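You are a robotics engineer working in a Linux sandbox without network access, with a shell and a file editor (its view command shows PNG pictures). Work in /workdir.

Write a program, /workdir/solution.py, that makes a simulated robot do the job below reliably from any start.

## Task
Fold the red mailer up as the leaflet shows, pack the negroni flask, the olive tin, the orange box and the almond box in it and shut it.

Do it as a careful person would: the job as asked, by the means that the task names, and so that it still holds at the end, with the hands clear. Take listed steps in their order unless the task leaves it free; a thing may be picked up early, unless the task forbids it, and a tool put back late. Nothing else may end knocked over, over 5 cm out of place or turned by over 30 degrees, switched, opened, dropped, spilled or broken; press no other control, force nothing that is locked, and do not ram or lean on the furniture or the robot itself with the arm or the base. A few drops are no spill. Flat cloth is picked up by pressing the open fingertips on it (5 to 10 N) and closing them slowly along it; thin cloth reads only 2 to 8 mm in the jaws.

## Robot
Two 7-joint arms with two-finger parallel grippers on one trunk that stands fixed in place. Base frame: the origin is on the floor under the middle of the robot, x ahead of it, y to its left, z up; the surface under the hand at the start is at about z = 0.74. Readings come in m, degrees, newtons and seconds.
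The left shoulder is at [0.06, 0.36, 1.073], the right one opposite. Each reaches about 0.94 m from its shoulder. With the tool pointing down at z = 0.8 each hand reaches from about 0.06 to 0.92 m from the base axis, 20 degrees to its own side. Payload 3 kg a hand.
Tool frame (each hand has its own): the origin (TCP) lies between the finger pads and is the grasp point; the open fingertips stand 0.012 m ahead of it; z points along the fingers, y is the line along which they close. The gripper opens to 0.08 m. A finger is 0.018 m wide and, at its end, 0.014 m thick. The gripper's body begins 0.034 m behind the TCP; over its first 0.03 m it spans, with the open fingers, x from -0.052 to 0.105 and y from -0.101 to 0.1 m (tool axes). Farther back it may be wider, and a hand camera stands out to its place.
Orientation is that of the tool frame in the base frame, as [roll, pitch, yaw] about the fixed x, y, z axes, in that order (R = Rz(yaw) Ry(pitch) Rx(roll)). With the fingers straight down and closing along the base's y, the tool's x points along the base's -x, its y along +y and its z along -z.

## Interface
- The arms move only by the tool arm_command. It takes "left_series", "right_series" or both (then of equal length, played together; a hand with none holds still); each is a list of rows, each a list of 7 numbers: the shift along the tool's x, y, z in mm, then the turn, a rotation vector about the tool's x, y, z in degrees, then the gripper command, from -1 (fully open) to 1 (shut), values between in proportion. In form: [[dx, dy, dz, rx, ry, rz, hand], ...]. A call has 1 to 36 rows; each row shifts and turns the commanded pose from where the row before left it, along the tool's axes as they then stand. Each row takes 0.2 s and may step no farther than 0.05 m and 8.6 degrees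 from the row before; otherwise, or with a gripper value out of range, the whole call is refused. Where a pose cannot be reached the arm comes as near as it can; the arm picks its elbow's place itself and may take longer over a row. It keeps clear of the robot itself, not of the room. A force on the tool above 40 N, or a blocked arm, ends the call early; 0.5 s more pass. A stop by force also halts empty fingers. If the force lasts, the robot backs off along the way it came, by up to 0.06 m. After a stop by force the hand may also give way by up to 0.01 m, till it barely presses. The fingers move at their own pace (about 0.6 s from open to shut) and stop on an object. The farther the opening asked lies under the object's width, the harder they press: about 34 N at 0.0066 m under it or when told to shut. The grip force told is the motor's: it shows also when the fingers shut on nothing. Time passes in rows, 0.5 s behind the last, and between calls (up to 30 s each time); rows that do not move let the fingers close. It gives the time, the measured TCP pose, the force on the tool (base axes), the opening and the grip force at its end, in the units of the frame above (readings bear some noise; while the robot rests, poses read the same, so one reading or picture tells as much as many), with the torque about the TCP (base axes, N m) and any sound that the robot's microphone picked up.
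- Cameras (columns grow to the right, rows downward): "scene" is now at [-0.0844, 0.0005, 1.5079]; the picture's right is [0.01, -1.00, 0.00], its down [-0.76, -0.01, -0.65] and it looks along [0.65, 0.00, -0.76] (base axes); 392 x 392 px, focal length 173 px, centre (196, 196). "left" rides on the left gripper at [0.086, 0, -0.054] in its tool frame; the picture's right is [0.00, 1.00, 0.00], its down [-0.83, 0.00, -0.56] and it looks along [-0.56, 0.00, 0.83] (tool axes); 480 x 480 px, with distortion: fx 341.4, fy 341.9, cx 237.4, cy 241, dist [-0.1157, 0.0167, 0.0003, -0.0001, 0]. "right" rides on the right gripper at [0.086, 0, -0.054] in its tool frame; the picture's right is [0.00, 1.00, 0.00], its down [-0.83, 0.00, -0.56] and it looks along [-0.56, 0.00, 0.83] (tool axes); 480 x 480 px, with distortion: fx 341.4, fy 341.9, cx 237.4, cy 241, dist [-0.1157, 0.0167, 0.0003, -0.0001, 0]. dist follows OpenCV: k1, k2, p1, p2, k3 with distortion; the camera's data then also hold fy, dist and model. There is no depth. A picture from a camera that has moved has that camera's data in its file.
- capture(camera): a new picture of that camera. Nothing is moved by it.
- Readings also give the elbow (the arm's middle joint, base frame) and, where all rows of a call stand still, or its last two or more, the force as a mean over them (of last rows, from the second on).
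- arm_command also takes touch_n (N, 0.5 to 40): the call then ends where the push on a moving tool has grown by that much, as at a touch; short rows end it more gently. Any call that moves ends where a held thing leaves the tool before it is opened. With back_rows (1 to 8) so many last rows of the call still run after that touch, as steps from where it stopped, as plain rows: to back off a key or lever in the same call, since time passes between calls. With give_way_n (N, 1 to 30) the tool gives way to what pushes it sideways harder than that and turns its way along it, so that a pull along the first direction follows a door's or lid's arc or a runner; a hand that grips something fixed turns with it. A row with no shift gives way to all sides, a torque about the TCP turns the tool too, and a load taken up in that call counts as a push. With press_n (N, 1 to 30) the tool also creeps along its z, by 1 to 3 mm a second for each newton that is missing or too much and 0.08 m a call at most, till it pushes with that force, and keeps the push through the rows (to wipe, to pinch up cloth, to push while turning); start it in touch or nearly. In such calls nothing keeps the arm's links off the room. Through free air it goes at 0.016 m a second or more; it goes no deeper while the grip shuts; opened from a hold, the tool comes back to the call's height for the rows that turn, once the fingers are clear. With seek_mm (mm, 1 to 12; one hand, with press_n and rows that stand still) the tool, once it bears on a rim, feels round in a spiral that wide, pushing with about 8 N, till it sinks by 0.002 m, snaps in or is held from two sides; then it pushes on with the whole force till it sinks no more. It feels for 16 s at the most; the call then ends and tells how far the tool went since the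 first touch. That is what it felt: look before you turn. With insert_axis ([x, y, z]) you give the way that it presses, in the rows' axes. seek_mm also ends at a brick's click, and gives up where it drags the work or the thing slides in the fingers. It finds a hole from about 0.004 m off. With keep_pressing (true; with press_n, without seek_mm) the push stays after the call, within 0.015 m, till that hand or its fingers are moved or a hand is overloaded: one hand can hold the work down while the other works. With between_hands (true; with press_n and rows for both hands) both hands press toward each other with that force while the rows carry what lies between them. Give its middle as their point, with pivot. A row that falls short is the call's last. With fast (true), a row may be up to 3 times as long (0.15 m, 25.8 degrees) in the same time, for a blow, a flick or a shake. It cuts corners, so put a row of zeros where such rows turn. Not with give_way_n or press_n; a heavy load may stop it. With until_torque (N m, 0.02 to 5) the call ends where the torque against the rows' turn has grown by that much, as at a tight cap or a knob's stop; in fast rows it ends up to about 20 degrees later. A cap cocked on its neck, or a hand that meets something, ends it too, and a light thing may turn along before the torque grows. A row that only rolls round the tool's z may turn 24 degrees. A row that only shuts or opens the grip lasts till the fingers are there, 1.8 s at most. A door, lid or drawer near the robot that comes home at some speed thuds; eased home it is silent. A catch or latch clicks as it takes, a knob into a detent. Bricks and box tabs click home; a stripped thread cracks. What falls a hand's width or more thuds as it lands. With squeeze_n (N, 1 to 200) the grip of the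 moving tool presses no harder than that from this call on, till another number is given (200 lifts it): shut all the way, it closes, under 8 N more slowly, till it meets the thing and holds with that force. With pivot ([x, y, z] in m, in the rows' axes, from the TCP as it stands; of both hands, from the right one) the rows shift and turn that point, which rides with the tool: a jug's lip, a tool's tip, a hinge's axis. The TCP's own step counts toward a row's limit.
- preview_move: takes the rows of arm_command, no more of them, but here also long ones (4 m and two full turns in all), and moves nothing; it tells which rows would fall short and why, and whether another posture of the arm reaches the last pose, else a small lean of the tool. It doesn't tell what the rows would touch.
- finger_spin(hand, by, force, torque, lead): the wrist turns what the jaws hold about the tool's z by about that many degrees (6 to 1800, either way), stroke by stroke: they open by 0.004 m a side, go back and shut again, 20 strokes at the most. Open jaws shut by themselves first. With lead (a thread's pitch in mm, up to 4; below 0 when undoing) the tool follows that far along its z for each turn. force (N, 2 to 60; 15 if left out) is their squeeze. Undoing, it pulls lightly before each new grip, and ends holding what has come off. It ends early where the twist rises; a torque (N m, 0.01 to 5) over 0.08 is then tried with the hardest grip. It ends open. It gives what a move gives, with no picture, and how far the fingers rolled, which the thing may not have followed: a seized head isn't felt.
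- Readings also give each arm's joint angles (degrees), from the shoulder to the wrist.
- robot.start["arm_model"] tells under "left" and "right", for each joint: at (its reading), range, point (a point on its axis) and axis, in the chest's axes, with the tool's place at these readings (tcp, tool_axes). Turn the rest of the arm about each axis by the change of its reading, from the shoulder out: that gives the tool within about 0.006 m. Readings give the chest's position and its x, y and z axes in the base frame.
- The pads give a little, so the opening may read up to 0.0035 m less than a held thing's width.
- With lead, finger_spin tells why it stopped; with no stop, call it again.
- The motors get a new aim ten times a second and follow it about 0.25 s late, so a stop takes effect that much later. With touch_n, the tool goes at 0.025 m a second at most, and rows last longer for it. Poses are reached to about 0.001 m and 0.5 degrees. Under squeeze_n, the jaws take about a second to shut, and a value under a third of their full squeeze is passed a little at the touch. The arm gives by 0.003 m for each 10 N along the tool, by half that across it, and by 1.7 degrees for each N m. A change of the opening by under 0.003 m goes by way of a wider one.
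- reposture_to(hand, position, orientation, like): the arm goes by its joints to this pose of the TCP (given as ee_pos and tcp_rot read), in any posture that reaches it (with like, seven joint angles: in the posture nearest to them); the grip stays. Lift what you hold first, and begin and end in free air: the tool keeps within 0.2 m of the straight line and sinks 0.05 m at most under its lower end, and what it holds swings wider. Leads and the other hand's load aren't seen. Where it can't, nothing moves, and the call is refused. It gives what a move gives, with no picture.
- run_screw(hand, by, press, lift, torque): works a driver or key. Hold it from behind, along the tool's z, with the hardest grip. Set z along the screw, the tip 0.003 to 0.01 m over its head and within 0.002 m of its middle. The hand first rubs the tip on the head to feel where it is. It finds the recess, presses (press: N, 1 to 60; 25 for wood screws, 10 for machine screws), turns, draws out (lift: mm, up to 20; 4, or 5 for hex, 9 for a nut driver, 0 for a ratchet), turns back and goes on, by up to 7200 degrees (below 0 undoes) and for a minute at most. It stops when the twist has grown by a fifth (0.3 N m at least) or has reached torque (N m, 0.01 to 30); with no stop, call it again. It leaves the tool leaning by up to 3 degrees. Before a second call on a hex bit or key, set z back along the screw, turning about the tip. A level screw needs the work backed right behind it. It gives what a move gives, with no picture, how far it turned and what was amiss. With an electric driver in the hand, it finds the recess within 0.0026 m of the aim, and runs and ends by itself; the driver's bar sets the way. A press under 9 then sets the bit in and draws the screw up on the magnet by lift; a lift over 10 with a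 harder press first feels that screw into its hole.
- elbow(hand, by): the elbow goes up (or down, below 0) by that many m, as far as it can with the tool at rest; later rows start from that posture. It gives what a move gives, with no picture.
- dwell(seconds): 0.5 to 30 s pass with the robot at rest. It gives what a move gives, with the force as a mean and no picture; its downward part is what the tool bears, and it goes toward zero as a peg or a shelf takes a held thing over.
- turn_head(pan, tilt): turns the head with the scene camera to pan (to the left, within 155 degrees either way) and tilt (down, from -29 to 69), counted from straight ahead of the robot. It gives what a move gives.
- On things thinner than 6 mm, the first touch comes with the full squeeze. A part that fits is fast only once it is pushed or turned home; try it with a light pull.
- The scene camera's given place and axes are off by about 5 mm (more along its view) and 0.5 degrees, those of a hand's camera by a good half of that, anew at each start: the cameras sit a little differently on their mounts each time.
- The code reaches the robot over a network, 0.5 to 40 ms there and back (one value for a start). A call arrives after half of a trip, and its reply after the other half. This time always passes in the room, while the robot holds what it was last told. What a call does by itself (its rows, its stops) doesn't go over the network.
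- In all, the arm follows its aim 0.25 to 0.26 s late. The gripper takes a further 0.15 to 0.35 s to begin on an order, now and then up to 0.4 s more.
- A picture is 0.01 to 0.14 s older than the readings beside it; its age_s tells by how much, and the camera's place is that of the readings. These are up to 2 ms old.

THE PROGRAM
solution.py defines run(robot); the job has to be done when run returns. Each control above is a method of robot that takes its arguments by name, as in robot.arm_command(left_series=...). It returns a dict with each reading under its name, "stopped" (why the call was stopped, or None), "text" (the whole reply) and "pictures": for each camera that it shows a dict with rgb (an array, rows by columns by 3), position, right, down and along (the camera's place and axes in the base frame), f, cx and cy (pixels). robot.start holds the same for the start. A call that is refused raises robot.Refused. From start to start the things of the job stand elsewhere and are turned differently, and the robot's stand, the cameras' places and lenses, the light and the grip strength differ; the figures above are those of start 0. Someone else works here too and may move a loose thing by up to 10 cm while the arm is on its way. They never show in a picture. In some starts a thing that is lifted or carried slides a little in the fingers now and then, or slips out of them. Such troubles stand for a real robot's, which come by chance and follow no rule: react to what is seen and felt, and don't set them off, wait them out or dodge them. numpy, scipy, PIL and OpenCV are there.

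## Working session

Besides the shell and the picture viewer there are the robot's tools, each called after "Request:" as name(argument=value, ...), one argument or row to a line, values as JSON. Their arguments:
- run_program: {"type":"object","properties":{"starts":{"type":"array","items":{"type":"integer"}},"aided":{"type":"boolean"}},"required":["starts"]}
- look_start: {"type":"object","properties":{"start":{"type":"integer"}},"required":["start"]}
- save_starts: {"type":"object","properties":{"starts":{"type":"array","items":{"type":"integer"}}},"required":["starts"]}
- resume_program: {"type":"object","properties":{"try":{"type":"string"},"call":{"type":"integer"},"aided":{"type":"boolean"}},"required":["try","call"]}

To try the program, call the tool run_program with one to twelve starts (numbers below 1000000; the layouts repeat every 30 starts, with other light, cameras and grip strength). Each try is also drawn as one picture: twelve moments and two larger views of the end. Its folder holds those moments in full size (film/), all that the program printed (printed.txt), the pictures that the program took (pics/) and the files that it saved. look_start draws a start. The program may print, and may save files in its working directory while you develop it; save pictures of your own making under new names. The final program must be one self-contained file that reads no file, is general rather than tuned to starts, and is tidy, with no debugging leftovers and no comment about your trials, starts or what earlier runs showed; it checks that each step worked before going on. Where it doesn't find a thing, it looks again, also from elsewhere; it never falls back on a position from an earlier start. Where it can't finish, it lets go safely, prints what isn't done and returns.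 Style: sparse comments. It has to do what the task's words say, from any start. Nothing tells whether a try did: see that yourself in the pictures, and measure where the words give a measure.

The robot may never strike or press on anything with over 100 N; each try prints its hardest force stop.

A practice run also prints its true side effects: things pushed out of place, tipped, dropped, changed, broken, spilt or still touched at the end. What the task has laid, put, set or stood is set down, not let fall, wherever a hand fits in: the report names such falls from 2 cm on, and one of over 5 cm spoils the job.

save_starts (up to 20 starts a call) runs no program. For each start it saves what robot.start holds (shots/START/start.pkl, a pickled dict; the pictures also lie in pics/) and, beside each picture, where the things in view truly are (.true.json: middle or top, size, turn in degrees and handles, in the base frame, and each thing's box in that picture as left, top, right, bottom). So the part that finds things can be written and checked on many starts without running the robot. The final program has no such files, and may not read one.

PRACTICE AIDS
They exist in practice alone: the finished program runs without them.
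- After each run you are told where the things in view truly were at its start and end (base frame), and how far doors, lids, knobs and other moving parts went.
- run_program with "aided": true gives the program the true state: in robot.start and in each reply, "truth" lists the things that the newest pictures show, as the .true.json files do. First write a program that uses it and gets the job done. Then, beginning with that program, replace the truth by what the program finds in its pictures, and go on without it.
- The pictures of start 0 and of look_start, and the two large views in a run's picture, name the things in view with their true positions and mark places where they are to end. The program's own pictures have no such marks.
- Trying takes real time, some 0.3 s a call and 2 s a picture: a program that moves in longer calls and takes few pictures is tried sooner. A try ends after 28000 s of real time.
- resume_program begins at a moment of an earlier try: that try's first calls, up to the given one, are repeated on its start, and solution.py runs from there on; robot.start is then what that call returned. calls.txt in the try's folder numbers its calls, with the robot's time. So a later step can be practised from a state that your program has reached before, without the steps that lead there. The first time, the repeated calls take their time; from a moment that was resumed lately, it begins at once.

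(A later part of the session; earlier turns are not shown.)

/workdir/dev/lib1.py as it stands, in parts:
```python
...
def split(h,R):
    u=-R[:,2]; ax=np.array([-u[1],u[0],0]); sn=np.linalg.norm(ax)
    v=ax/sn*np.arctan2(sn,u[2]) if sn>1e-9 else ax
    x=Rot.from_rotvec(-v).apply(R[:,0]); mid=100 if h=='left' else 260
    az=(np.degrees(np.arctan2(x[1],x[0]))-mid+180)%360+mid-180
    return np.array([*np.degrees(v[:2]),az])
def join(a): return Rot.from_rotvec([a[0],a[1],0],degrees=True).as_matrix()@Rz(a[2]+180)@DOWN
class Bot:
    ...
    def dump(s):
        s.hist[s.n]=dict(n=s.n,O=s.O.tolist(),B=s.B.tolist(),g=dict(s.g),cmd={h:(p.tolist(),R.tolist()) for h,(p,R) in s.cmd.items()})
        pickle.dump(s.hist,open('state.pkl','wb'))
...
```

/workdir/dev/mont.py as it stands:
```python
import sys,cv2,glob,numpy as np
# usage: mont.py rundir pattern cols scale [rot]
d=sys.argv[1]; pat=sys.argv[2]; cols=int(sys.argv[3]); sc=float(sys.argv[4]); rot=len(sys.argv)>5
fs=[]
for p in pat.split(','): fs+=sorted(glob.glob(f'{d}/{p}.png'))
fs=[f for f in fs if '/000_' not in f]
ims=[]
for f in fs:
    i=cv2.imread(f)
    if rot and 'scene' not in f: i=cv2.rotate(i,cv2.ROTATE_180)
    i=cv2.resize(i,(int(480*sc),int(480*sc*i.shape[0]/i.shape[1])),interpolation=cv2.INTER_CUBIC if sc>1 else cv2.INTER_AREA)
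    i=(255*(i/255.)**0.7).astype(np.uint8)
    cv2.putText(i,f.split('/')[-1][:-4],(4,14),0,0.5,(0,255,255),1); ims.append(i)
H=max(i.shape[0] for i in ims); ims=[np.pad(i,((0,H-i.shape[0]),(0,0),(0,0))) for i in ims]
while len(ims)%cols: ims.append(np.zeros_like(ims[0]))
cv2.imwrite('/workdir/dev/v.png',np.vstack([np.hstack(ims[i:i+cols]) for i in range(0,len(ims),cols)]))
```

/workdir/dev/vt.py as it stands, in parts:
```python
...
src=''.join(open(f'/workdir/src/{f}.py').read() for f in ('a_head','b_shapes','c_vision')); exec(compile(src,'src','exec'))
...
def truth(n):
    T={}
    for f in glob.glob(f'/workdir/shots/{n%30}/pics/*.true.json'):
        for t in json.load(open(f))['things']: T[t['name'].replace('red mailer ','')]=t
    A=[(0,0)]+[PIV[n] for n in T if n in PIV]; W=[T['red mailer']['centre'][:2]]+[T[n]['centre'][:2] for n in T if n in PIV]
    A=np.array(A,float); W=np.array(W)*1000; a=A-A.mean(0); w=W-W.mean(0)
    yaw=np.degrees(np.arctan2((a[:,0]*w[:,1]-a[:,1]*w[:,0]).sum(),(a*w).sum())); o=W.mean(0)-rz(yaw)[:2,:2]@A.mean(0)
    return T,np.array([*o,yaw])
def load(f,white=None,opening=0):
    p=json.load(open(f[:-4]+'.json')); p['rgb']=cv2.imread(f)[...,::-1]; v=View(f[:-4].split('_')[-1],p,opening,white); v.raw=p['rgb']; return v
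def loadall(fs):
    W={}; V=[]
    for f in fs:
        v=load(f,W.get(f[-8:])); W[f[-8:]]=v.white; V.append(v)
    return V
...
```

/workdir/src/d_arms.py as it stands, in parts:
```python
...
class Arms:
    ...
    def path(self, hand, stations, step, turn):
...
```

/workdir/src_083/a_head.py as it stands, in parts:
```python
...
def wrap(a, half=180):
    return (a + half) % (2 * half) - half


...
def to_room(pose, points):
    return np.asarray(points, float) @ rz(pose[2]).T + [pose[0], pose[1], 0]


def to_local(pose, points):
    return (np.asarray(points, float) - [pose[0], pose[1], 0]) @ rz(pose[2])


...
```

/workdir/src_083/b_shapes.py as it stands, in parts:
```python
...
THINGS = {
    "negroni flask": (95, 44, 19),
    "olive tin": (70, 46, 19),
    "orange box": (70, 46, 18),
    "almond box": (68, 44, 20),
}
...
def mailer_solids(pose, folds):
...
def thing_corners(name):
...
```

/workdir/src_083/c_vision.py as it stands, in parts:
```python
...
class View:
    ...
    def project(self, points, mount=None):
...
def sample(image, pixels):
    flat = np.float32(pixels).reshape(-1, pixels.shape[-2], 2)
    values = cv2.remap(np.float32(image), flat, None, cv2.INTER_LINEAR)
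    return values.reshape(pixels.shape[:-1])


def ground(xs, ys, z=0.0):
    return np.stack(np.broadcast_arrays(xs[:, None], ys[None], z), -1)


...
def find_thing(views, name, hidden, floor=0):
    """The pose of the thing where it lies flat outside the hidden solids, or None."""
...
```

```bash
cd /workdir; for s in 116 125 126 124; do echo "#### $s"; awk '/== STEP 5/{p=1} /== STEP 6/{p=0} p' runs/084_start$s/trace.txt | grep -B2 -A0 "seat_tabs" | cut -c1-150 | head -22; done; echo; tail -12 runs/084_start129/trace.txt | cut -c1-200; tail -8 runs/084_start129/joints.txt; cat runs/084_start112/trace.txt | cut -c1-160 | grep -v "^[0-9]"
```

```text
#### 116
189 roll_inner_wall:1157 L[-121 72 130]F[0 0 0]w0 box[-2 -2 0]+3t0 bw=90 
190 roll_inner_wall:1158 R[80 -5 36]F[1 0 2]w44 box[-1 -1 0]+3t0 riw=58 rwt=70 
191 seat_tabs:1174 R[81 -7 24]F[1 0 0]w40 box[0 -1 1]+2t0 riw=72 
192 seat_tabs:1175 R[81 -1 17]F[1 -5 27]w40 box[0 2 0]+2t0 row=89 rwt=77 
193 seat_tabs:1176 R[90 -4 24]F[0 0 0]w24 box[1 1 3]+1t1 llw=2 riw=84 
194 seat_tabs:1179 R[96 -4 22]F[0 0 0]w9 box[0 2 1]-0t0 riw=112 rwt=68 
195 seat_tabs:1179 R[96 -4 22]F[0 0 0]w9 box[0 2 1]-0t0 
196 seat_tabs:1179 R[95 -3 17]F[4 -5 22]w10 box[0 2 1]+1t0 riw=104 rwt=76 
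197 seat_tabs:1179 R[95 -3 17]F[1 0 0]w13 box[-1 2 0]+1t0 
198 seat_tabs:1182 R[89 -7 17]F[1 1 6]w40 box[-4 -1 0]+1t0 riw=100 rwt=80 heard: click, click 
199 seat_tabs:1174 R[82 -7 17]F[2 1 6]w40 box[-9 -2 0]+2t0 
200 seat_tabs:1175 R[81 -4 16]F[0 0 4]w40 box[-9 -3 0]+2t0 riw=92 rwt=88 STOP stopped in row 9 (right hand): the force on the tool passed its limit at
#### 125
180 roll_inner_wall:1157 L[-121 71 127]F[0 -1 1]w0 box[-1 -1 0]+3t0 bw=90 rbe=90 riw=45 rwt=62 
181 roll_inner_wall:1158 R[79 -4 40]F[-1 0 2]w45 box[-1 -1 0]+3t0 riw=51 rwt=73 
182 seat_tabs:1174 R[81 -4 26]F[1 0 0]w38 box[0 -1 0]+2t0 riw=58 rwt=84 
183 seat_tabs:1175 R[79 -4 16]F[2 -5 27]w40 box[-1 0 0]+2t0 rfe=93 rwt=91 
184 seat_tabs:1176 R[89 -6 24]F[1 -1 -1]w24 box[2 2 5]-0t2 llw=3 rfe=90 riw=70 
185 seat_tabs:1179 R[95 -5 21]F[1 -1 0]w9 box[0 2 2]-0t0 riw=110 rwt=70 
186 seat_tabs:1179 R[95 -5 21]F[-1 -1 0]w9 box[0 2 2]-0t0 
187 seat_tabs:1179 R[94 -4 18]F[4 -8 25]w9 box[0 2 0]+1t0 
188 seat_tabs:1179 R[94 -3 18]F[1 0 1]w14 box[1 2 0]+1t0 riw=103 
189 seat_tabs:1182 R[90 -5 24]F[0 1 0]w40 box[1 1 0]+1t0 
190 seat_tabs:1174 R[82 -5 24]F[0 0 -1]w40 box[1 1 0]+1t0 
191 seat_tabs:1175 R[82 -4 18]F[8 -11 32]w40 box[1 1 0]+1t0 rwt=72 
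192 seat_tabs:1176 R[90 -5 26]F[-1 1 -1]w25 box[1 1 0]+1t0 
193 seat_tabs:1179 R[93 -6 26]F[-2 -1 7]w9 box[-1 2 1]+1t0 riw=113 rwt=67 
194 seat_tabs:1179 R[94 -6 26]F[-2 -2 7]w9 box[-1 2 1]+1t0 
195 seat_tabs:1179 R[94 -4 18]F[4 -10 32]w10 box[0 2 1]+1t0 riw=110 rwt=70 
196 seat_tabs:1179 R[95 -3 18]F[0 0 0]w12 box[2 2 0]+1t0 riw=107 
197 seat_tabs:1182 R[91 -4 18]F[5 -1 14]w40 box[-2 2 0]+2t0 
198 seat_tabs:1174 L[-122 71 126]F[-5 0 -1]w0 R[85 -4 18]F[10 -1 17]w40 box[-5 3 1]-0t0 llw=7 
199 seat_tabs:1175 R[84 -2 18]F[0 0 4]w40 box[-4 1 1]+1t0 llw=2 STOP stopped in row 6 (right hand): the force on the tool passed its limit at 42 N (th
#### 126
188 roll_inner_wall:1157 L[-122 73 129]F[1 0 0]w0 box[-3 0 0]+2t0 bw=90 
189 roll_inner_wall:1158 R[80 -5 37]F[0 -1 1]w43 box[-1 1 1]+2t0 riw=64 rwt=66 
190 seat_tabs:1174 R[82 -5 25]F[-1 0 2]w40 box[1 2 0]+1t0 riw=74 rwt=69 
191 seat_tabs:1175 R[81 -4 17]F[4 -8 28]w41 box[1 2 0]+1t0 rfe=93 row=90 rwt=72 
192 seat_tabs:1176 R[91 -5 24]F[1 0 -1]w24 box[2 4 4]+0t2 rfe=89 riw=90 STOP stopped in row 7 (right hand): the held thing left the tool; the commande
193 seat_tabs:1176 R[90 -5 25]F[1 0 0]w25 box[1 4 3]+0t1 
194 seat_tabs:1179 R[95 -5 22]F[0 0 0]w9 box[0 5 2]+0t1 riw=110 
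195 seat_tabs:1179 R[95 -5 22]F[0 -1 0]w9 box[0 5 2]+0t1 
196 seat_tabs:1179 R[95 -3 18]F[3 -6 26]w9 box[-1 5 1]+0t0 llw=3 
197 seat_tabs:1179 R[95 -3 18]F[0 0 0]w10 box[-1 4 1]+1t0 rwt=67 
198 seat_tabs:1182 R[90 -4 18]F[3 0 11]w40 box[-4 3 0]+1t0 riw=91 
199 seat_tabs:1174 R[84 -3 18]F[7 -1 12]w40 box[-7 4 0]+1t0 riw=88 
200 seat_tabs:1175 R[82 -2 19]F[0 1 4]w40 box[-4 4 0]+2t0 riw=84 STOP stopped in row 7 (right hand): the force on the tool passed its limit at 40 N (t
#### 124
199 roll_inner_wall:1157 L[-122 72 127]F[0 0 0]w0 box[0 -1 0]+1t0 bw=90 rwt=62 
200 roll_inner_wall:1158 R[79 -5 38]F[-1 0 2]w44 box[-1 0 0]+1t0 riw=54 rwt=72 
201 seat_tabs:1174 R[82 -5 23]F[2 0 2]w40 box[1 0 0]+1t0 riw=68 rwt=76 
202 seat_tabs:1175 R[81 -3 17]F[4 -8 27]w41 box[1 1 0]+1t0 rfe=92 row=90 rwt=80 
203 seat_tabs:1176 R[90 -5 24]F[0 1 0]w26 box[3 1 3]+0t1 rfe=89 riw=79 STOP stopped in row 7 (right hand): the held thing left the tool; the commanded
204 seat_tabs:1176 R[89 -5 24]F[0 0 0]w25 box[2 0 3]+0t1 
205 seat_tabs:1179 R[96 -5 21]F[-1 0 0]w9 box[1 2 1]+0t0 riw=111 rwt=69 
206 seat_tabs:1179 R[96 -5 21]F[-1 0 0]w9 box[1 2 1]+0t0 
207 seat_tabs:1179 R[95 -3 18]F[5 -8 26]w9 box[-1 3 1]+0t0 llw=3 
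208 seat_tabs:1179 R[96 -3 18]F[2 0 0]w17 box[4 3 1]+0t0 riw=102 
209 seat_tabs:1182 R[88 -4 26]F[0 1 0]w40 box[5 3 0]+0t0 riw=84 row=87 rwt=60 
210 seat_tabs:1174 R[83 -5 24]F[2 -1 2]w40 box[3 2 1]+0t0 row=90 
211 seat_tabs:1175 R[82 -5 17]F[7 -10 30]w42 box[3 3 1]-1t0 riw=70 rwt=76 
212 seat_tabs:1176 R[90 -6 24]F[1 -1 0]w25 box[2 1 1]+0t0 riw=92 rwt=67 
213 seat_tabs:1179 R[95 -5 22]F[2 -3 9]w9 box[0 2 0]+0t0 riw=111 
214 seat_tabs:1179 R[95 -5 22]F[1 -1 3]w9 box[0 1 0]+0t0 
215 seat_tabs:1179 R[95 -4 17]F[4 -9 27]w10 box[-1 2 1]+0t0 riw=100 rwt=80 heard: click, click 

99 hold_flat:957<fold_front:976 R[-13 15 8]F[0 -1 0]w80 box[-2 0 1]-1t0 
100 hold_flat:958<fold_front:976 R[-13 15 8]F[-1 -1 14]w80 box[-2 0 0]-1t0 
101 hold_flat:959<fold_front:976 R[-13 15 8]F[0 -2 16]w80 box[-2 0 0]-1t0 
102 hold_flat:959<fold_front:976 R[-13 15 8]F[1 1 18]w80 box[-2 0 0]-1t0 
103 fold_front:977 L[67 -122 -19]F[0 -3 0]w0 R[-13 15 8]F[1 1 19]w80 box[-2 0 0]-1t0 
104 fold_front:978 L[66 -45 43]F[0 -3 1]w0 R[-12 16 8]F[2 3 19]w80 box[-1 0 0]+0t0 fw=118 
105 fold_front:979 L[66 -35 38]F[-1 1 3]w0 box[-1 2 0]+0t0 fw=129 STOP stopped in row 6 (left hand): the arm was blocked (hand on something outside); the command
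== FAILED stopped in row 6 (left hand): the arm was blocked (hand on something outside); the commanded pose is now the measured one
109 let_go:1322 L[360 57 37]F[-2 0 3]w20 box[433 20 0]-177t0 fw=126 
110 let_go:1324 L[360 92 120]F[-1 0 0]w20 box[435 8 0]-174t0 fw=70 
111 let_go:1322 R[442 10 8]F[0 -1 2]w80 box[435 8 0]-174t0 
112 let_go:1324 R[444 -40 84]F[0 0 1]w80 box[435 8 0]-174t0 
102 150s [  -6    9   45  160   75    8 -124] [-10  48  49 136  28  -7 -98]
103 152s [  11   30   27  142  120    1 -174] [-10  48  49 136  28  -7 -98]
104 156s [ -11   34   58  141  105  -13 -156] [-10  48  49 137  28  -6 -98]
105 159s [  -2   34   46  131  144  -11 -197] [-10  48  49 137  28  -6 -98]
109 161s [  -2   34   46  131  144  -11 -197] [-10  48  49 137  28  -6 -98]
110 165s [ -33   35   78  138  133  -24 -188] [-10  48  49 137  28  -6 -98]
111 166s [ -33   35   78  138  133  -24 -188] [-10  48  49 137  28  -6 -98]
112 170s [ -33   35   78  138  133  -24 -188] [-27  34  61 146  28   3 -96]
== STEP 0 find the mailer and the things call 0 real 0s robot 0s
 FIT 9 q=0.67 err[-0.9 1.8]+0.1 {} 
 FIT 9 q=0.98 err[-0.1 -1.2]-0.2 {} [0.8 2.1 -1.6 -0. 0.3 -0.4 -3. 1.4 4.3 0.1 0.1 0. ]
 FIND 9 negroni flask [417. 328. 127.] true [416. 326. 9.] 128.0 t0
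 FIND 9 olive tin [639. 281. 174.] true [640. 281. 9.] -6.0 t0
 FIND 9 orange box None true [397. -212. 9.] 54.0 t0
 FIND 9 almond box [386. -331. 178.] true [386. -331. 10.] 0.0 t0
 FIND 12 orange box None true [397. -212. 9.] 54.0 t0
 FIND 15 orange box None true [397. -212. 9.] 54.0 t0
 FIND 18 orange box None true [397. -212. 9.] 54.0 t0
 FIND 21 orange box None true [397. -212. 9.] 54.0 t0
 FIND 24 orange box None true [397. -212. 9.] 54.0 t0
 FIND 27 orange box None true [397. -212. 9.] 54.0 t0
== FAILED can't find the orange box
```

```bash
cd /workdir && cat dev/arm.py; python3 - <<'E'
import pickle,glob,re
s=pickle.load(open(glob.glob('shots/0/start.pkl')[0],'rb'))
for h in ('left','right'):
    m=s['arm_model'][h]; print(h,[j['range'] for j in m['joints']] if 'joints' in m else m.keys())
for d in sorted(glob.glob('runs/08[1-4]*')):
    J={int(l.split()[0]):l.split('s',1)[1].strip() for l in open(d+'/joints.txt')}
    n=[int(l.split()[0]) for l in open(d+'/trace.txt') if re.match(r'\d+ fold_front',l)]
    if n:
        e=pickle.load(open(d+'/state.pkl','rb'))[3]['job']['edge']
        print(d[5:],round(e[0]),' | '.join(re.sub(' +',' ',J[k].split(']')[0]) for k in n[:4] if k in J))
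E
```

```text
import pickle,numpy as np,sys
sys.path.insert(0,'/workdir/dev')
from lib1 import *
S=pickle.load(open('/workdir/shots/11/start.pkl','rb'))
def rod(a,t):
    K=np.array([[0,-a[2],a[1]],[a[2],0,-a[0]],[-a[1],a[0],0]]); return np.eye(3)+np.sin(t)*K+(1-np.cos(t))*K@K
def fk(h,q):
    m=S['arm_model'][h]; R=np.eye(3); t=np.array([0,0,1.073]); P=[];A=[]
    for p,a,q0,qi in zip(np.array(m['point']),np.array(m['axis']),m['at'],q):
        a=a/np.linalg.norm(a); P.append(R@p+t); A.append(R@a)
        r=rod(a,np.radians(qi-q0)); t=t+R@(p-r@p); R=R@r
    return R@np.array(m['tcp'])+t, R@np.array(m['tool_axes']).T, np.array(P),np.array(A)
def ik(h,p,R,q=None,it=150,null=0.1):
    m=S['arm_model'][h]; rg=np.array(m['range']); home=np.array(m['at']); q=home.copy() if q is None else np.array(q,float)
    for i in range(it):
        x,Q,P,A=fk(h,q); e=np.r_[p-x,0.3*Rot.from_matrix(R@Q.T).as_rotvec()]
        J=np.vstack([np.cross(A,x-P).T,0.3*A.T]); Ji=J.T@np.linalg.inv(J@J.T+1e-4*np.eye(6))
        u=(q-rg.mean(1))/(rg[:,1]-rg[:,0])*2
        d=Ji@e-(np.eye(7)-Ji@J)@(u**7*0.5+0.1*np.radians(q-home)*[1,0,1,0,.3,0,0])*(null if i<it-15 else 0)
        d*=min(1,0.2/np.abs(d).max()); q=np.clip(q+np.degrees(d),rg[:,0],rg[:,1])
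    return q,np.linalg.norm(e)*1000,P
def chk(h,tip,R,q=None,tag=''):
    q,e,P=ik(h,np.array(tip)/1000-R[:,2]*.012,R,q); rg=np.array(S['arm_model'][h]['range'])
    print(tag,h,np.round(q).astype(int),'err %.0f'%e,'margin %.0f'%np.minimum(q-rg[:,0],rg[:,1]-q).min(),'elbow',np.round(P[3],2),'wrist',np.round(P[4],2)); return q
if __name__=='__main__':
    for x in (330,400,470):
      for y in (0,-100):
        for ln in (45,60,-40):
            chk('left',(x,y,740),tool(90,ln,180),tag=(x,y,ln))
def manifold(h,tip,R,n=14,seed=0):
    rs=np.random.RandomState(seed); rg=np.array(S['arm_model'][h]['range']); out=[]
    for i in range(n):
        q0=np.array([rs.uniform(-70,70),rs.uniform(0,50),rs.uniform(-70,70),140,rs.uniform(-130,130),rs.uniform(-20,60),rs.uniform(-150,60)])
        q,e,P=ik(h,np.array(tip)/1000-R[:,2]*.012,R,q0,it=60,null=0.05)
        if e<1: out.append((np.minimum(q-rg[:,0],rg[:,1]-q).min(),q))
    return sorted(out,key=lambda t:-t[0])
left dict_keys(['at', 'range', 'point', 'axis', 'slides', 'tcp', 'tool_axes'])
right dict_keys(['at', 'range', 'point', 'axis', 'slides', 'tcp', 'tool_axes'])
081_start0 432 [ 33 11 -4 154 66 18 -128 | [ 34 27 0 143 90 15 -148 | [ 38 17 2 145 77 17 -127 | [ 26 22 17 142 76 12 -126
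081_start17 480 [-31 23 49 152 -2 7 -71 | [-11 37 29 146 -5 -4 -70 | [-14 31 41 144 -2 1 -64 | [ -8 34 38 142 -2 0 -62
081_start26 475 [ 52 15 -25 147 67 24 -125 | [ 48 31 -17 138 86 24 -140 | [ 28 21 9 140 67 16 -119 | [ 12 27 27 139 58 8 -113
081_start8 481 [-20 20 43 151 24 8 -91 | [ -9 36 32 145 19 -3 -90 | [ -7 28 40 143 25 3 -85 | [ -2 32 37 141 24 1 -84
082_start26 476 [ 44 14 -17 148 64 23 -125 | [ 40 30 -9 138 82 20 -140 | [ 20 22 16 141 62 14 -117 | [ 5 28 32 140 49 6 -107
082_start8 482 [-19 18 42 151 27 10 -94 | [ -8 36 32 145 22 -3 -93 | [ -6 28 38 143 28 4 -89 | [ -1 32 36 140 27 2 -87
083_start1 331 [ 30 4 15 164 92 11 -135 | [ 38 24 7 151 124 12 -169 | [ 37 14 18 151 106 9 -141 | [ 118 32 -58 152 110 37 -127
083_start2 329 [ -13 6 58 164 91 8 -136 | [ 20 26 21 148 132 6 -183 | [ 50 13 5 152 108 11 -141 | [ 118 32 -58 152 111 36 -128
083_start22 332 [ 44 2 2 165 93 12 -134 | [ 51 24 -5 152 122 16 -163 | [ 138 57 -74 157 114 61 -116 | [ 146 84 -72 157 126 82 -104
083_start26 474 [ 53 15 -26 148 66 25 -127 | [ 50 31 -19 138 87 25 -142 | [ 22 21 14 141 64 14 -119 | [ 3 29 34 141 46 5 -105
083_start4 429 [ 14 10 15 155 61 15 -122 | [ 13 29 20 144 85 6 -147 | [ 20 19 21 146 73 11 -125 | [ 20 23 23 143 77 9 -128
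083_start7 426 [-34 19 58 161 19 2 -85 | [-11 36 36 154 16 -11 -85 | [-11 28 46 152 18 -4 -76 | [ -5 31 42 149 18 -6 -76
084_start116 478 [ 44 15 -18 146 64 23 -125 | [ 40 30 -10 138 81 21 -139 | [ 23 22 14 140 64 14 -118 | [ 9 28 28 139 54 7 -111
084_start124 432 [ 22 10 9 154 65 15 -123 | [ 22 28 12 143 88 10 -146 | [ 27 19 15 144 77 12 -126 | [ 28 23 16 141 80 11 -128
084_start125 383 [ 9 7 28 160 73 11 -126 | [ 11 29 26 144 109 3 -166 | [ 10 20 37 148 84 4 -130 | [ -8 32 53 152 50 -10 -103
084_start126 478 [-31 23 48 153 -3 6 -70 | [-11 36 30 147 -6 -5 -69 | [-14 31 42 145 -3 2 -63 | [ -8 34 38 142 -3 0 -61
084_start129 380 [ -6 9 45 160 75 8 -124 | [ 11 30 27 142 120 1 -174 | [ -11 34 58 141 105 -13 -156 | [ -2 34 46 131 144 -11 -197
```

```bash
cd /workdir && ls runs/084_start112/pics | head -30; python3 dev/mont.py runs/084_start112 'pics/*right' 3 0.8
```

```text
000_left.json
000_left.png
000_right.json
000_right.png
000_scene.json
000_scene.png
002_left.json
002_left.png
003_right.json
003_right.png
005_left.json
005_left.png
006_right.json
006_right.png
009_left.json
009_left.png
010_right.json
010_right.png
013_left.json
013_left.png
014_right.json
014_right.png
016_left.json
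016_left.png
017_right.json
017_right.png
020_left.json
020_left.png
021_right.json
021_right.png
```

View /workdir/dev/v.png

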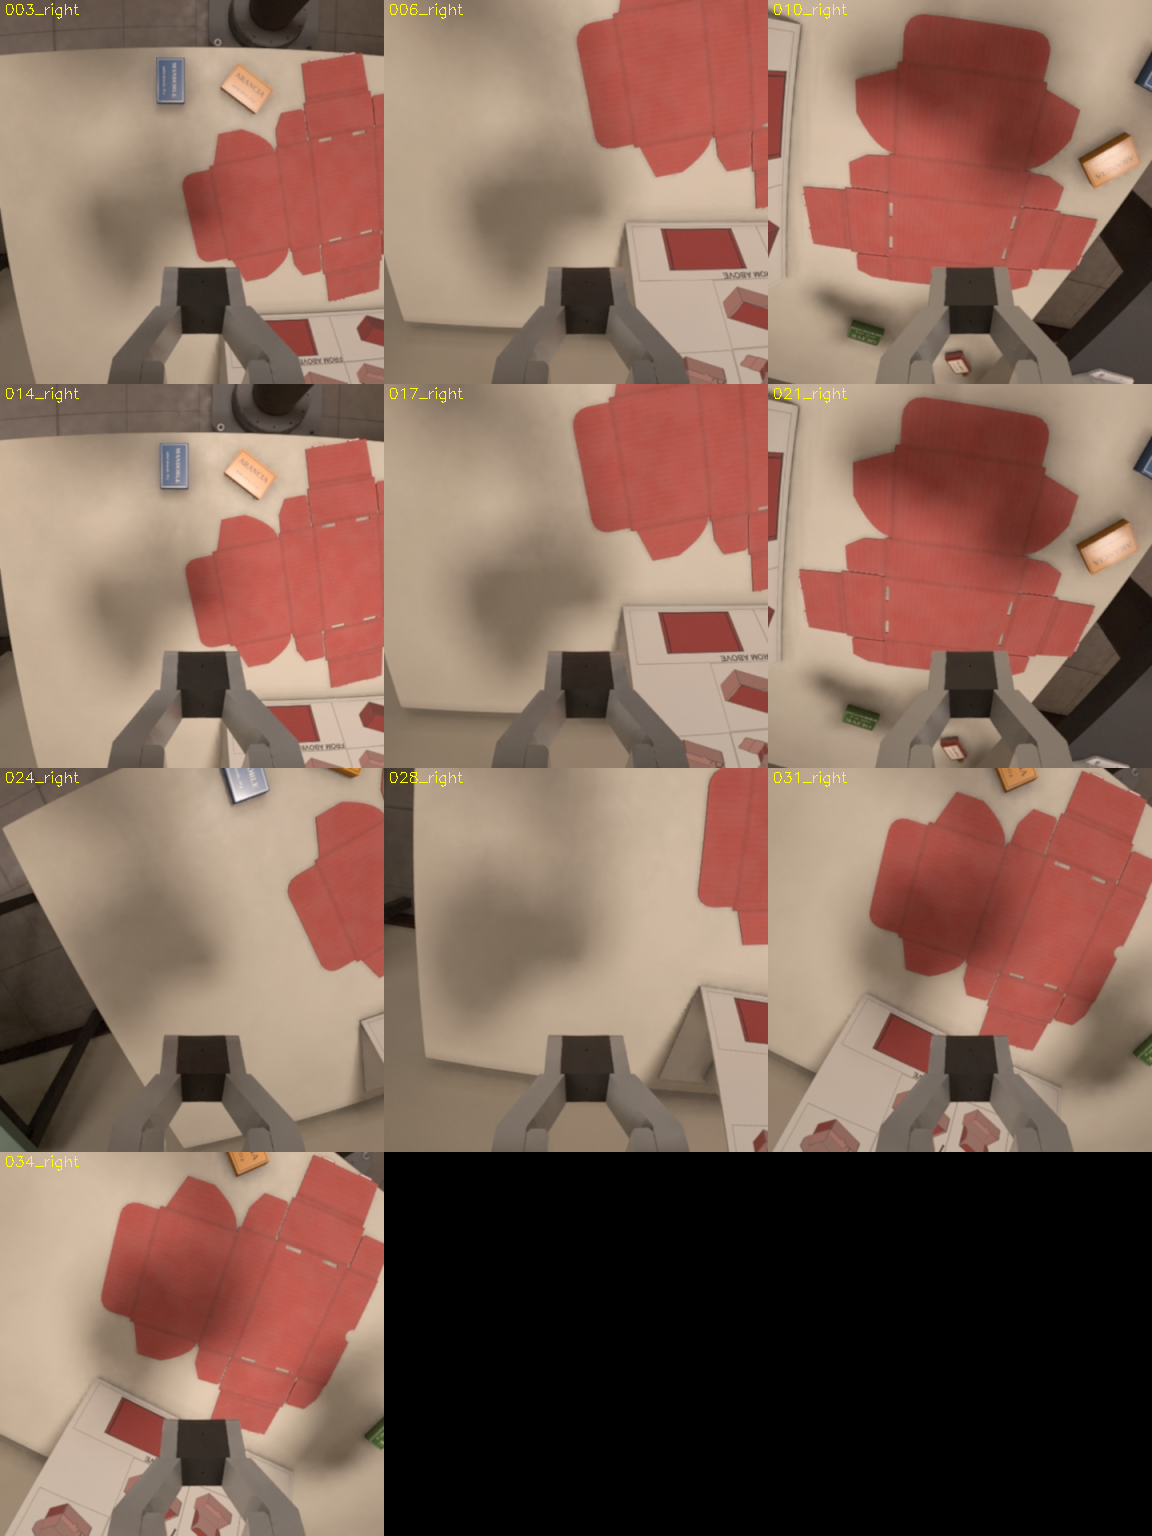

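```bash
cd /workdir && cat dev/vt.py; cat dev/t2.py | head -40; python3 - <<'E'
import pickle
s=pickle.load(open('shots/0/start.pkl','rb'))
for h in ('left','right'): print(h,s['arm_model'][h]['range'])
E
```

```text
import sys,json,glob,time,numpy as np,cv2
src=''.join(open(f'/workdir/src/{f}.py').read() for f in ('a_head','b_shapes','c_vision')); exec(compile(src,'src','exec'))
np.set_printoptions(suppress=True,precision=1,linewidth=200)
PIV={'back wall':(0,88.4),'lid':(0,175),'tuck flap':(0,258.5),'front wall':(0,-88)}
for _n,_s in (('left',-1),('right',1)):
    for _k,_v in {'outer wall':(128.3,0),'wall top':(160.8,0),'inner wall':(192.6,0),'back ear':(121,87.3),'front ear':(121,-87.3),'lid wing':(108,177.5)}.items(): PIV[_n+' '+_k]=(_s*_v[0],_v[1])
def truth(n):
    T={}
    for f in glob.glob(f'/workdir/shots/{n%30}/pics/*.true.json'):
        for t in json.load(open(f))['things']: T[t['name'].replace('red mailer ','')]=t
    A=[(0,0)]+[PIV[n] for n in T if n in PIV]; W=[T['red mailer']['centre'][:2]]+[T[n]['centre'][:2] for n in T if n in PIV]
    A=np.array(A,float); W=np.array(W)*1000; a=A-A.mean(0); w=W-W.mean(0)
    yaw=np.degrees(np.arctan2((a[:,0]*w[:,1]-a[:,1]*w[:,0]).sum(),(a*w).sum())); o=W.mean(0)-rz(yaw)[:2,:2]@A.mean(0)
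    return T,np.array([*o,yaw])
def load(f,white=None,opening=0):
    p=json.load(open(f[:-4]+'.json')); p['rgb']=cv2.imread(f)[...,::-1]; v=View(f[:-4].split('_')[-1],p,opening,white); v.raw=p['rgb']; return v
def loadall(fs):
    W={}; V=[]
    for f in fs:
        v=load(f,W.get(f[-8:])); W[f[-8:]]=v.white; V.append(v)
    return V
def overlay(v,solids,name='mailer',k=2):
    o=cv2.resize(np.clip(255*(v.raw[...,::-1]/255.)**.7,0,255).astype(np.uint8),None,fx=k,fy=k,interpolation=cv2.INTER_CUBIC)
    m,n=silhouette(v,solids)
    if len(m):
        px=v.project(marked(np.vstack(solids),m)); off,ok=edge_offsets(v,px,n,3)
        for p,a,b in zip(px,off,ok): cv2.circle(o,tuple(int(t) for t in np.round((p+.5)*k-.5)),1,(0,255,0) if b and abs(a)<2 else (255,255,0) if b else (255,0,255),-1)
    return o
if __name__=='__main__':
    exec(src[src.index('def find_thing'):].replace('return best[1]','return best').replace('best = (2.8, None)','best = (9, None)'))
    for d in sorted(glob.glob('/workdir/runs/067_*')):
        n=int(d.split('start')[1]); T,tp=truth(n); V=loadall(sorted(glob.glob(d+'/pics/*.png'))[3:]); t=time.time()
        p,_,q=fit_mailer(V,tp,{},calibrate=True); S=mailer_solids(p,{}); s=f'{n} '
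        for name in THINGS:
            c=np.array([*np.array(T[name]['centre'][:2])*1000,T[name]['yaw']]); s+=f'| {name[:3]} '
            for v in V:
                m,f=find_thing([v],name,S)
                if f is None: continue
                e=to_local(c,[*f[:2],0])[:2]
                s+=f'BAD{m:.1f} ' if np.linalg.norm(e)>20 else f"{m:.1f}({e[0]:.0f},{e[1]:.0f},{wrap(f[2]-c[2],90):.0f}) "
        print(s)
exec(open('/workdir/dev/vt.py').read().split("if __name__")[0])
exec(src[src.index('def find_thing'):].replace('return best[1]','return best').replace('best = (3.2, None)','best = (9, None)'))
for d in sorted(glob.glob('/workdir/runs/067_*')):
    n=int(d.split('start')[1]); T,tp=truth(n); V=loadall(sorted(glob.glob(d+'/pics/*.png'))[3:]); t=time.time()
    S=mailer_solids(tp,{}); s=f'{n} '
    for name in THINGS:
        c=np.array([*np.array(T[name]['centre'][:2])*1000,T[name]['yaw']]); s+=f'| {name[:3]} '
        for v in V:
            m,f=find_thing([v],name,S)
            if f is None: continue
            e=to_local(c,[*f[:2],0])[:2]
            s+=f'BAD{m:.1f} ' if np.linalg.norm(e)>20 else f"{m:.1f} "
    print(s)
w=load('/workdir/runs/075_start0/pics/002_left.png').white
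v=load('/workdir/runs/075_start0/pics/046_left.png',w,72)
print(find_thing([v],'olive tin',[]))
left [[-164.0, 164.0], [-99.0, 99.0], [-164.0, 164.0], [6.0, 174.0], [-164.0, 164.0], [-33.0, 179.0], [-209.0, 119.0]]
right [[-164.0, 164.0], [-99.0, 99.0], [-164.0, 164.0], [6.0, 174.0], [-164.0, 164.0], [-33.0, 179.0], [-209.0, 119.0]]
```

```bash
cd /workdir && cat > dev/t3.py <<'E'
exec(open('/workdir/dev/vt.py').read().split("if __name__")[0])
d='/workdir/runs/084_start112'
V=loadall(sorted(glob.glob(d+'/pics/*right.png'))[1:4]); T,tp=truth(22)
ims=[]
for v in (V[0],V[2]):
    c=v.project(np.array([[397,-212,18.]]))[0].astype(int); sl=np.s_[max(c[1]-55,0):c[1]+55,max(c[0]-55,0):c[0]+55]
    yellow = 0.5 * v.warm - 0.85 * v.cool; pink = 0.85 * v.warm + 0.5 * v.cool
    print(v.white); print(np.round(yellow[c[1],c[0]-40:c[0]+40:4],2)*100); print(np.round(pink[c[1],c[0]-40:c[0]+40:4],2)*100); print(v.raw[c[1],c[0]-40:c[0]+40:8].tolist())
    row=[v.raw[sl][...,::-1]]+[cv2.applyColorMap(np.uint8(np.clip(a[sl]*k+60,0,255)),cv2.COLORMAP_JET) for a,k in ((yellow,300),(pink,300),(v.light-4.5,150))]
    ims.append(np.hstack([cv2.resize(r,(300,300),interpolation=cv2.INTER_NEAREST) for r in row]))
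cv2.imwrite('/workdir/dev/v.png',np.vstack(ims))
E
python3 dev/t3.py
```

```text
[1.2 1.  0.8]
[-2. -1. -1. 20. 22.  3.  5.  7.  6. 10. 15. 19. 20. 19. 21. 26. 34. 38. 37. 18.]
[ 1.  0.  1.  8. 10.  8.  8.  9. 10. 10. 10. 10. 10. 11. 11. 11.  9.  9. 10.  6.]
[[172, 145, 119], [157, 132, 108], [141, 93, 61], [243, 185, 149], [209, 155, 126], [233, 165, 123], [228, 158, 111], [220, 151, 107], [221, 143, 88], [192, 122, 74]]
[1.2 1.  0.8]
[ 1. 13. 50. 24. 19. 11.  3.  2.  1.  2.  1. -0. -1. -0.  7. 13. 20. 23. 23. 16.]
[ 2.  7.  8. 11. 10. 10.  9.  8.  7.  7.  6.  6.  7.  7. 10. 11. 11. 10. 10.  8.]
[[111, 92, 74], [132, 79, 42], [204, 140, 100], [212, 164, 135], [244, 191, 158], [248, 196, 162], [236, 187, 158], [229, 170, 135], [214, 147, 104], [186, 126, 86]]
```

View /workdir/dev/v.png

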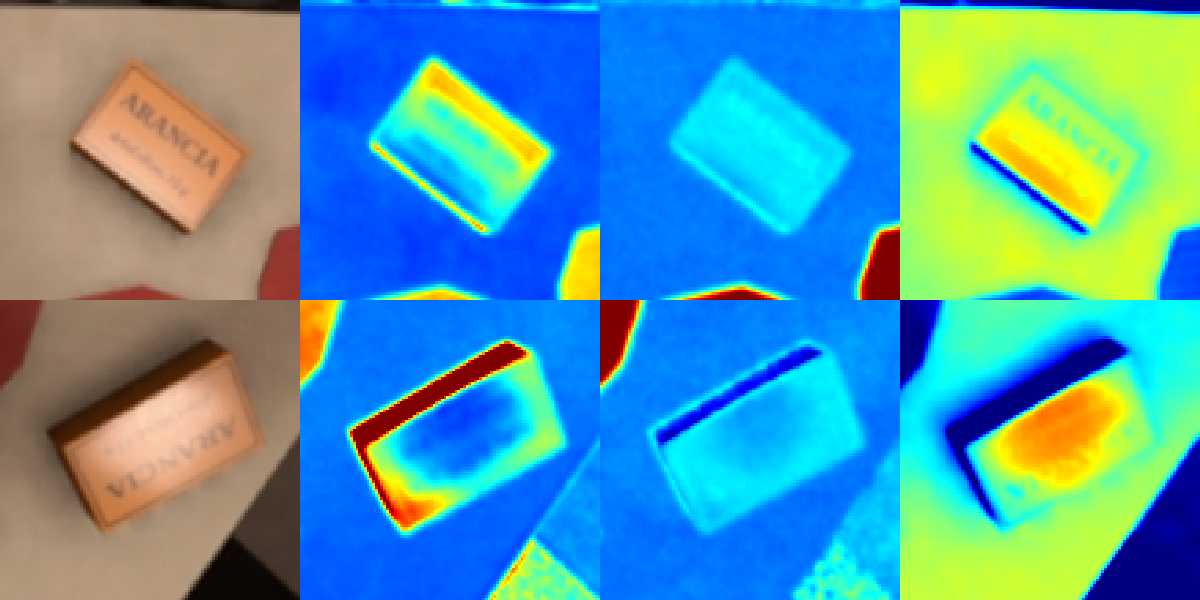

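```bash
cd /workdir && cat > dev/mkset.py <<'E'
# collects (picture, white, mount, opening, hidden, true poses) from all recorded runs
exec(open('/workdir/dev/vt.py').read().split("if __name__")[0])
import pickle,os
def events(d):
    with open(d+'/events.pkl','rb') as f:
        while True:
            try: yield pickle.load(f)
            except EOFError: return
def pics(d):
    return {tuple(np.round(json.load(open(f))['position'],6)):f[:-5]+'.png' for f in sorted(glob.glob(d+'/pics/*.json')) if 'true' not in f and 'scene' not in f}
if __name__=='__main__':
    out={}
    for d in sorted(glob.glob('/workdir/runs/067_*')):
        n=int(d.split('start')[1]); T,tp=truth(n); fs=sorted(glob.glob(d+'/pics/*.png'))[3:]; V=loadall(fs)
        for f,v in zip(fs,V): out[f]=dict(white=v.white,mount=np.zeros(6),opening=0,hidden=mailer_solids(tp,{}),true={k:np.array([*np.array(T[k]['centre'][:2])*1000,T[k]['yaw']]) for k in THINGS if k in T})
    for d in sorted(glob.glob('/workdir/runs/0[789]*')+glob.glob('/workdir/runs/1*')):
        if not os.path.exists(d+'/events.pkl'): continue
        P=pics(d)
        for e in events(d):
            if e['kind']!='find' or not e['truth']: continue
            for hand,key,opening,white,mount in e['views']:
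                f=P.get(tuple(np.round(key,6)))
                if f and f not in out: out[f]=dict(white=white,mount=mount,opening=opening,hidden=e['a'][0],true={k:np.array([*np.array(t['centre'][:2])*1000,t['yaw']]) for k,t in e['truth'].items() if k in THINGS and t['centre'][2]<0.7515 and t['tilt']<3})
    pickle.dump(out,open('/workdir/dev/set.pkl','wb')); print(len(out))
E
python3 dev/mkset.py; cat > dev/t4.py <<'E'
exec(open('/workdir/dev/vt.py').read().split("if __name__")[0])
import pickle
S=pickle.load(open('/workdir/dev/set.pkl','rb')); R={k:[] for k in THINGS}; tab=[]
for f,e in S.items():
    v=load(f,e['white'],e['opening']); v.mount=e['mount']
    yellow = 0.5 * v.warm - 0.85 * v.cool; pink = 0.85 * v.warm + 0.5 * v.cool
    for k,p in e['true'].items():
        L,W,H=THINGS[k]; px=v.project(to_room(p,thing_corners(k)))
        if sample(v.clear,px).min()<1: continue
        g=v.project(to_room(p,ground(np.linspace(-28,24,14),np.linspace(-17,17,9),H)))
        if k=='negroni flask': g=v.project(to_room(p,ground(np.linspace(-25,25,14),np.linspace(-17,17,9),H)))
        R[k].append([*np.percentile(sample(pink,g),[10,50,90])*100,*np.percentile(sample(yellow,g),[10,50,90])*100])
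for k,r in R.items(): print(k,len(r),'pink10,50,90 yellow10,50,90'); print(np.percentile(r,[0,2,10,50,90,98,100],axis=0).round(0))
E
python3 dev/t4.py
```

```text
467
negroni flask 150 pink10,50,90 yellow10,50,90
[[ -5.  -1.  10. -15. -10.  10.]
 [ -4.   3.  24.  -8.  -3.  15.]
 [ -2.   4.  38.  -3.   1.  32.]
 [  0.   5.  69.   2.   8.  67.]
 [  2.   8.  88.   9.  21.  82.]
 [  3.   9.  96.  14.  24.  86.]
 [  3.  18.  99.  15.  25.  89.]]
olive tin 162 pink10,50,90 yellow10,50,90
[[-93. -83. -36. -10.  -4.   3.]
 [-92. -80. -35.  -8.  -1.   7.]
 [-88. -72. -31.  -2.   5.  13.]
 [-70. -51. -23.   7.  20.  29.]
 [-49. -32. -15.  20.  43.  65.]
 [-40. -21.  -8.  25.  58.  71.]
 [-27. -13.  -1.  28.  60.  75.]]
orange box 102 pink10,50,90 yellow10,50,90
[[-51. -36. -31. -15.   3.  12.]
 [-47. -36. -30.  -8.   6.  21.]
 [-43. -33. -27.  24.  58.  80.]
 [-31. -22. -13. 105. 128. 145.]
 [ -1.   4.   7. 130. 146. 166.]
 [  5.   9.  12. 135. 154. 174.]
 [  9.  10.  13. 137. 158. 181.]]
almond box 118 pink10,50,90 yellow10,50,90
[[-26. -18.  -6. -83. -76. -50.]
 [-24. -17.  -5. -81. -75. -42.]
 [-20. -14.  -4. -77. -69. -38.]
 [-16.  -9.  -1. -72. -59. -32.]
 [ -5.  -1.   1. -57. -45. -19.]
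 [ -2.   0.   2. -47. -30.  -9.]
 [  0.   2.   3. -41. -27.   1.]]
```

```bash
cd /workdir && cat > dev/t5.py <<'E'
exec(open('/workdir/dev/vt.py').read().split("if __name__")[0])
exec(src[src.index('def find_thing'):].replace('return best[1]','return best').replace('best = (3.2, None)','best = (6, None)'))
import pickle,multiprocessing as mp
S=pickle.load(open('/workdir/dev/set.pkl','rb'))
def one(f):
    e=S[f]; v=load(f,e['white'],e['opening']); v.mount=e['mount']; out=[]
    cover=np.zeros((480,480),np.uint8)
    for s in e['hidden']: cv2.fillPoly(cover,[cv2.convexHull(np.int32(v.project(s)))],1)
    for k in THINGS:
        p=e['true'].get(k); vis=False
        if p is not None:
            px=v.project(to_room(p,thing_corners(k))); vis=sample(cv2.erode(v.clear,np.ones((7,7)),borderValue=0),px).min()>=1 and sample(cover,px).max()==0
        m,r=find_thing([v],k,e['hidden'])
        err=None if r is None or p is None else np.r_[to_local(p,[*r[:2],0])[:2],wrap(r[2]-p[2],90)]
        out.append((f,k,vis,m,r,err,np.linalg.norm(v.position-[*p[:2],0]) if p is not None else 0))
    return out
t=time.time()
with mp.Pool(2) as P: R=sum(P.map(one,list(S),8),[])
pickle.dump(R,open('/workdir/dev/res.pkl','wb')); print('time',time.time()-t)
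for k in THINGS:
    for name,sel in (('near',lambda d:d<260),('far',lambda d:d>=260)):
        r=[x for x in R if x[1]==k and x[2] and sel(x[6])]; ok=[x for x in r if x[3]<3.2 and np.hypot(*x[5][:2])<20]
        E=np.abs([x[5] for x in ok]); print(k,name,len(ok),'/',len(r),'err95',np.percentile(E,95,axis=0),'max',E.max(0),'missed',[(x[0][14:-4].replace('/pics',''),round(x[3],1)) for x in r if x[3]>=3.2][:5 if name=='near' else 0])
    print('   BAD',[(x[0][14:-4].replace('/pics',''),round(x[3],1),np.round(x[4][:2]).tolist()) for x in R if x[1]==k and x[3]<3.6 and (x[5] is None or np.hypot(*x[5][:2])>20)])
E
python3 dev/t5.py
```

```text
time 102.93020391464233
negroni flask near 56 / 57 err95 [4.8 1.8 1. ] max [5.4 2.3 1.1] missed [('084_start116/041_left', np.float64(4.0))]
negroni flask far 86 / 86 err95 [4.3 4.  1.8] max [ 8.3 11.7  4.4] missed []
   BAD []
olive tin near 54 / 55 err95 [2.  1.8 1.7] max [4.5 2.4 2.8] missed [('083_start22/064_left', np.float64(4.3))]
olive tin far 95 / 96 err95 [5.  5.  1.9] max [14.3 13.7  4.7] missed []
   BAD []
orange box near 34 / 34 err95 [2.  1.2 1. ] max [2.5 1.6 1. ] missed []
orange box far 55 / 63 err95 [5.6 4.7 1.6] max [7.5 8.1 3.4] missed []
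   BAD [('076_start0/061_left', np.float64(1.2), [690.0, 352.0]), ('076_start0/072_left', np.float64(1.2), [691.0, 351.0]), ('076_start0/085_left', np.float64(1.3), [668.0, 455.0]), ('076_start11/044_left', np.float64(3.0), [526.0, 371.0]), ('076_start11/060_left', np.float64(3.6), [664.0, 248.0]), ('076_start11/073_left', np.float64(1.3), [665.0, 457.0]), ('076_start11/320_left', np.float64(1.8), [665.0, 457.0]), ('076_start17/044_left', np.float64(1.6), [686.0, 454.0]), ('076_start17/290_left', np.float64(1.4), [686.0, 455.0]), ('076_start26/068_left', np.float64(3.2), [672.0, 454.0]), ('076_start3/005_left', np.float64(1.7), [608.0, 360.0]), ('076_start3/014_left', np.float64(1.8), [605.0, 359.0]), ('076_start3/062_left', np.float64(3.3), [519.0, 186.0]), ('076_start3/075_left', np.float64(1.3), [670.0, 458.0]), ('076_start3/320_left', np.float64(1.5), [670.0, 457.0]), ('076_start3/330_left', np.float64(2.3), [648.0, 389.0]), ('076_start3/334_left', np.float64(1.4), [650.0, 389.0]), ('076_start8/074_left', np.float64(3.5), [793.0, 255.0]), ('076_start8/086_left', np.float64(1.9), [691.0, 455.0]), ('081_start0/059_left', np.float64(1.4), [672.0, 455.0]), ('081_start0/303_left', np.float64(1.6), [671.0, 455.0]), ('081_start17/043_left', np.float64(1.4), [685.0, 454.0]), ('081_start17/301_left', np.float64(1.4), [685.0, 455.0]), ('081_start26/082_left', np.float64(1.4), [675.0, 454.0]), ('081_start8/074_left', np.float64(3.2), [790.0, 257.0]), ('081_start8/086_left', np.float64(2.1), [689.0, 456.0]), ('082_start8/074_left', np.float64(3.3), [792.0, 256.0]), ('082_start8/086_left', np.float64(1.7), [688.0, 456.0]), ('083_start1/002_left', np.float64(2.2), [625.0, 373.0]), ('083_start1/030_left', np.float64(3.1), [625.0, 370.0]), ('083_start1/043_left', np.float64(2.6), [663.0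, 456.0]), ('083_start1/319_left', np.float64(1.6), [667.0, 457.0]), ('083_start2/059_left', np.float64(1.4), [410.0, 456.0]), ('083_start2/336_left', np.float64(1.6), [409.0, 456.0]), ('083_start26/069_left', np.float64(2.8), [669.0, 453.0]), ('083_start4/005_left', np.float64(2.6), [753.0, 446.0]), ('083_start7/043_left', np.float64(1.4), [541.0, 455.0]), ('083_start7/336_left', np.float64(1.7), [539.0, 456.0]), ('084_start124/031_left', np.float64(3.6), [750.0, 445.0]), ('084_start125/062_left', np.float64(3.1), [683.0, 283.0]), ('084_start125/074_left', np.float64(1.3), [673.0, 454.0]), ('084_start126/074_left', np.float64(2.3), [680.0, 458.0]), ('084_start129/075_left', np.float64(1.2), [668.0, 457.0])]
almond box near 42 / 42 err95 [3.4 1.5 0.8] max [3.8 1.6 1.9] missed []
almond box far 70 / 72 err95 [3.8 2.6 1.6] max [5.4 5.7 2.3] missed []
   BAD []
```

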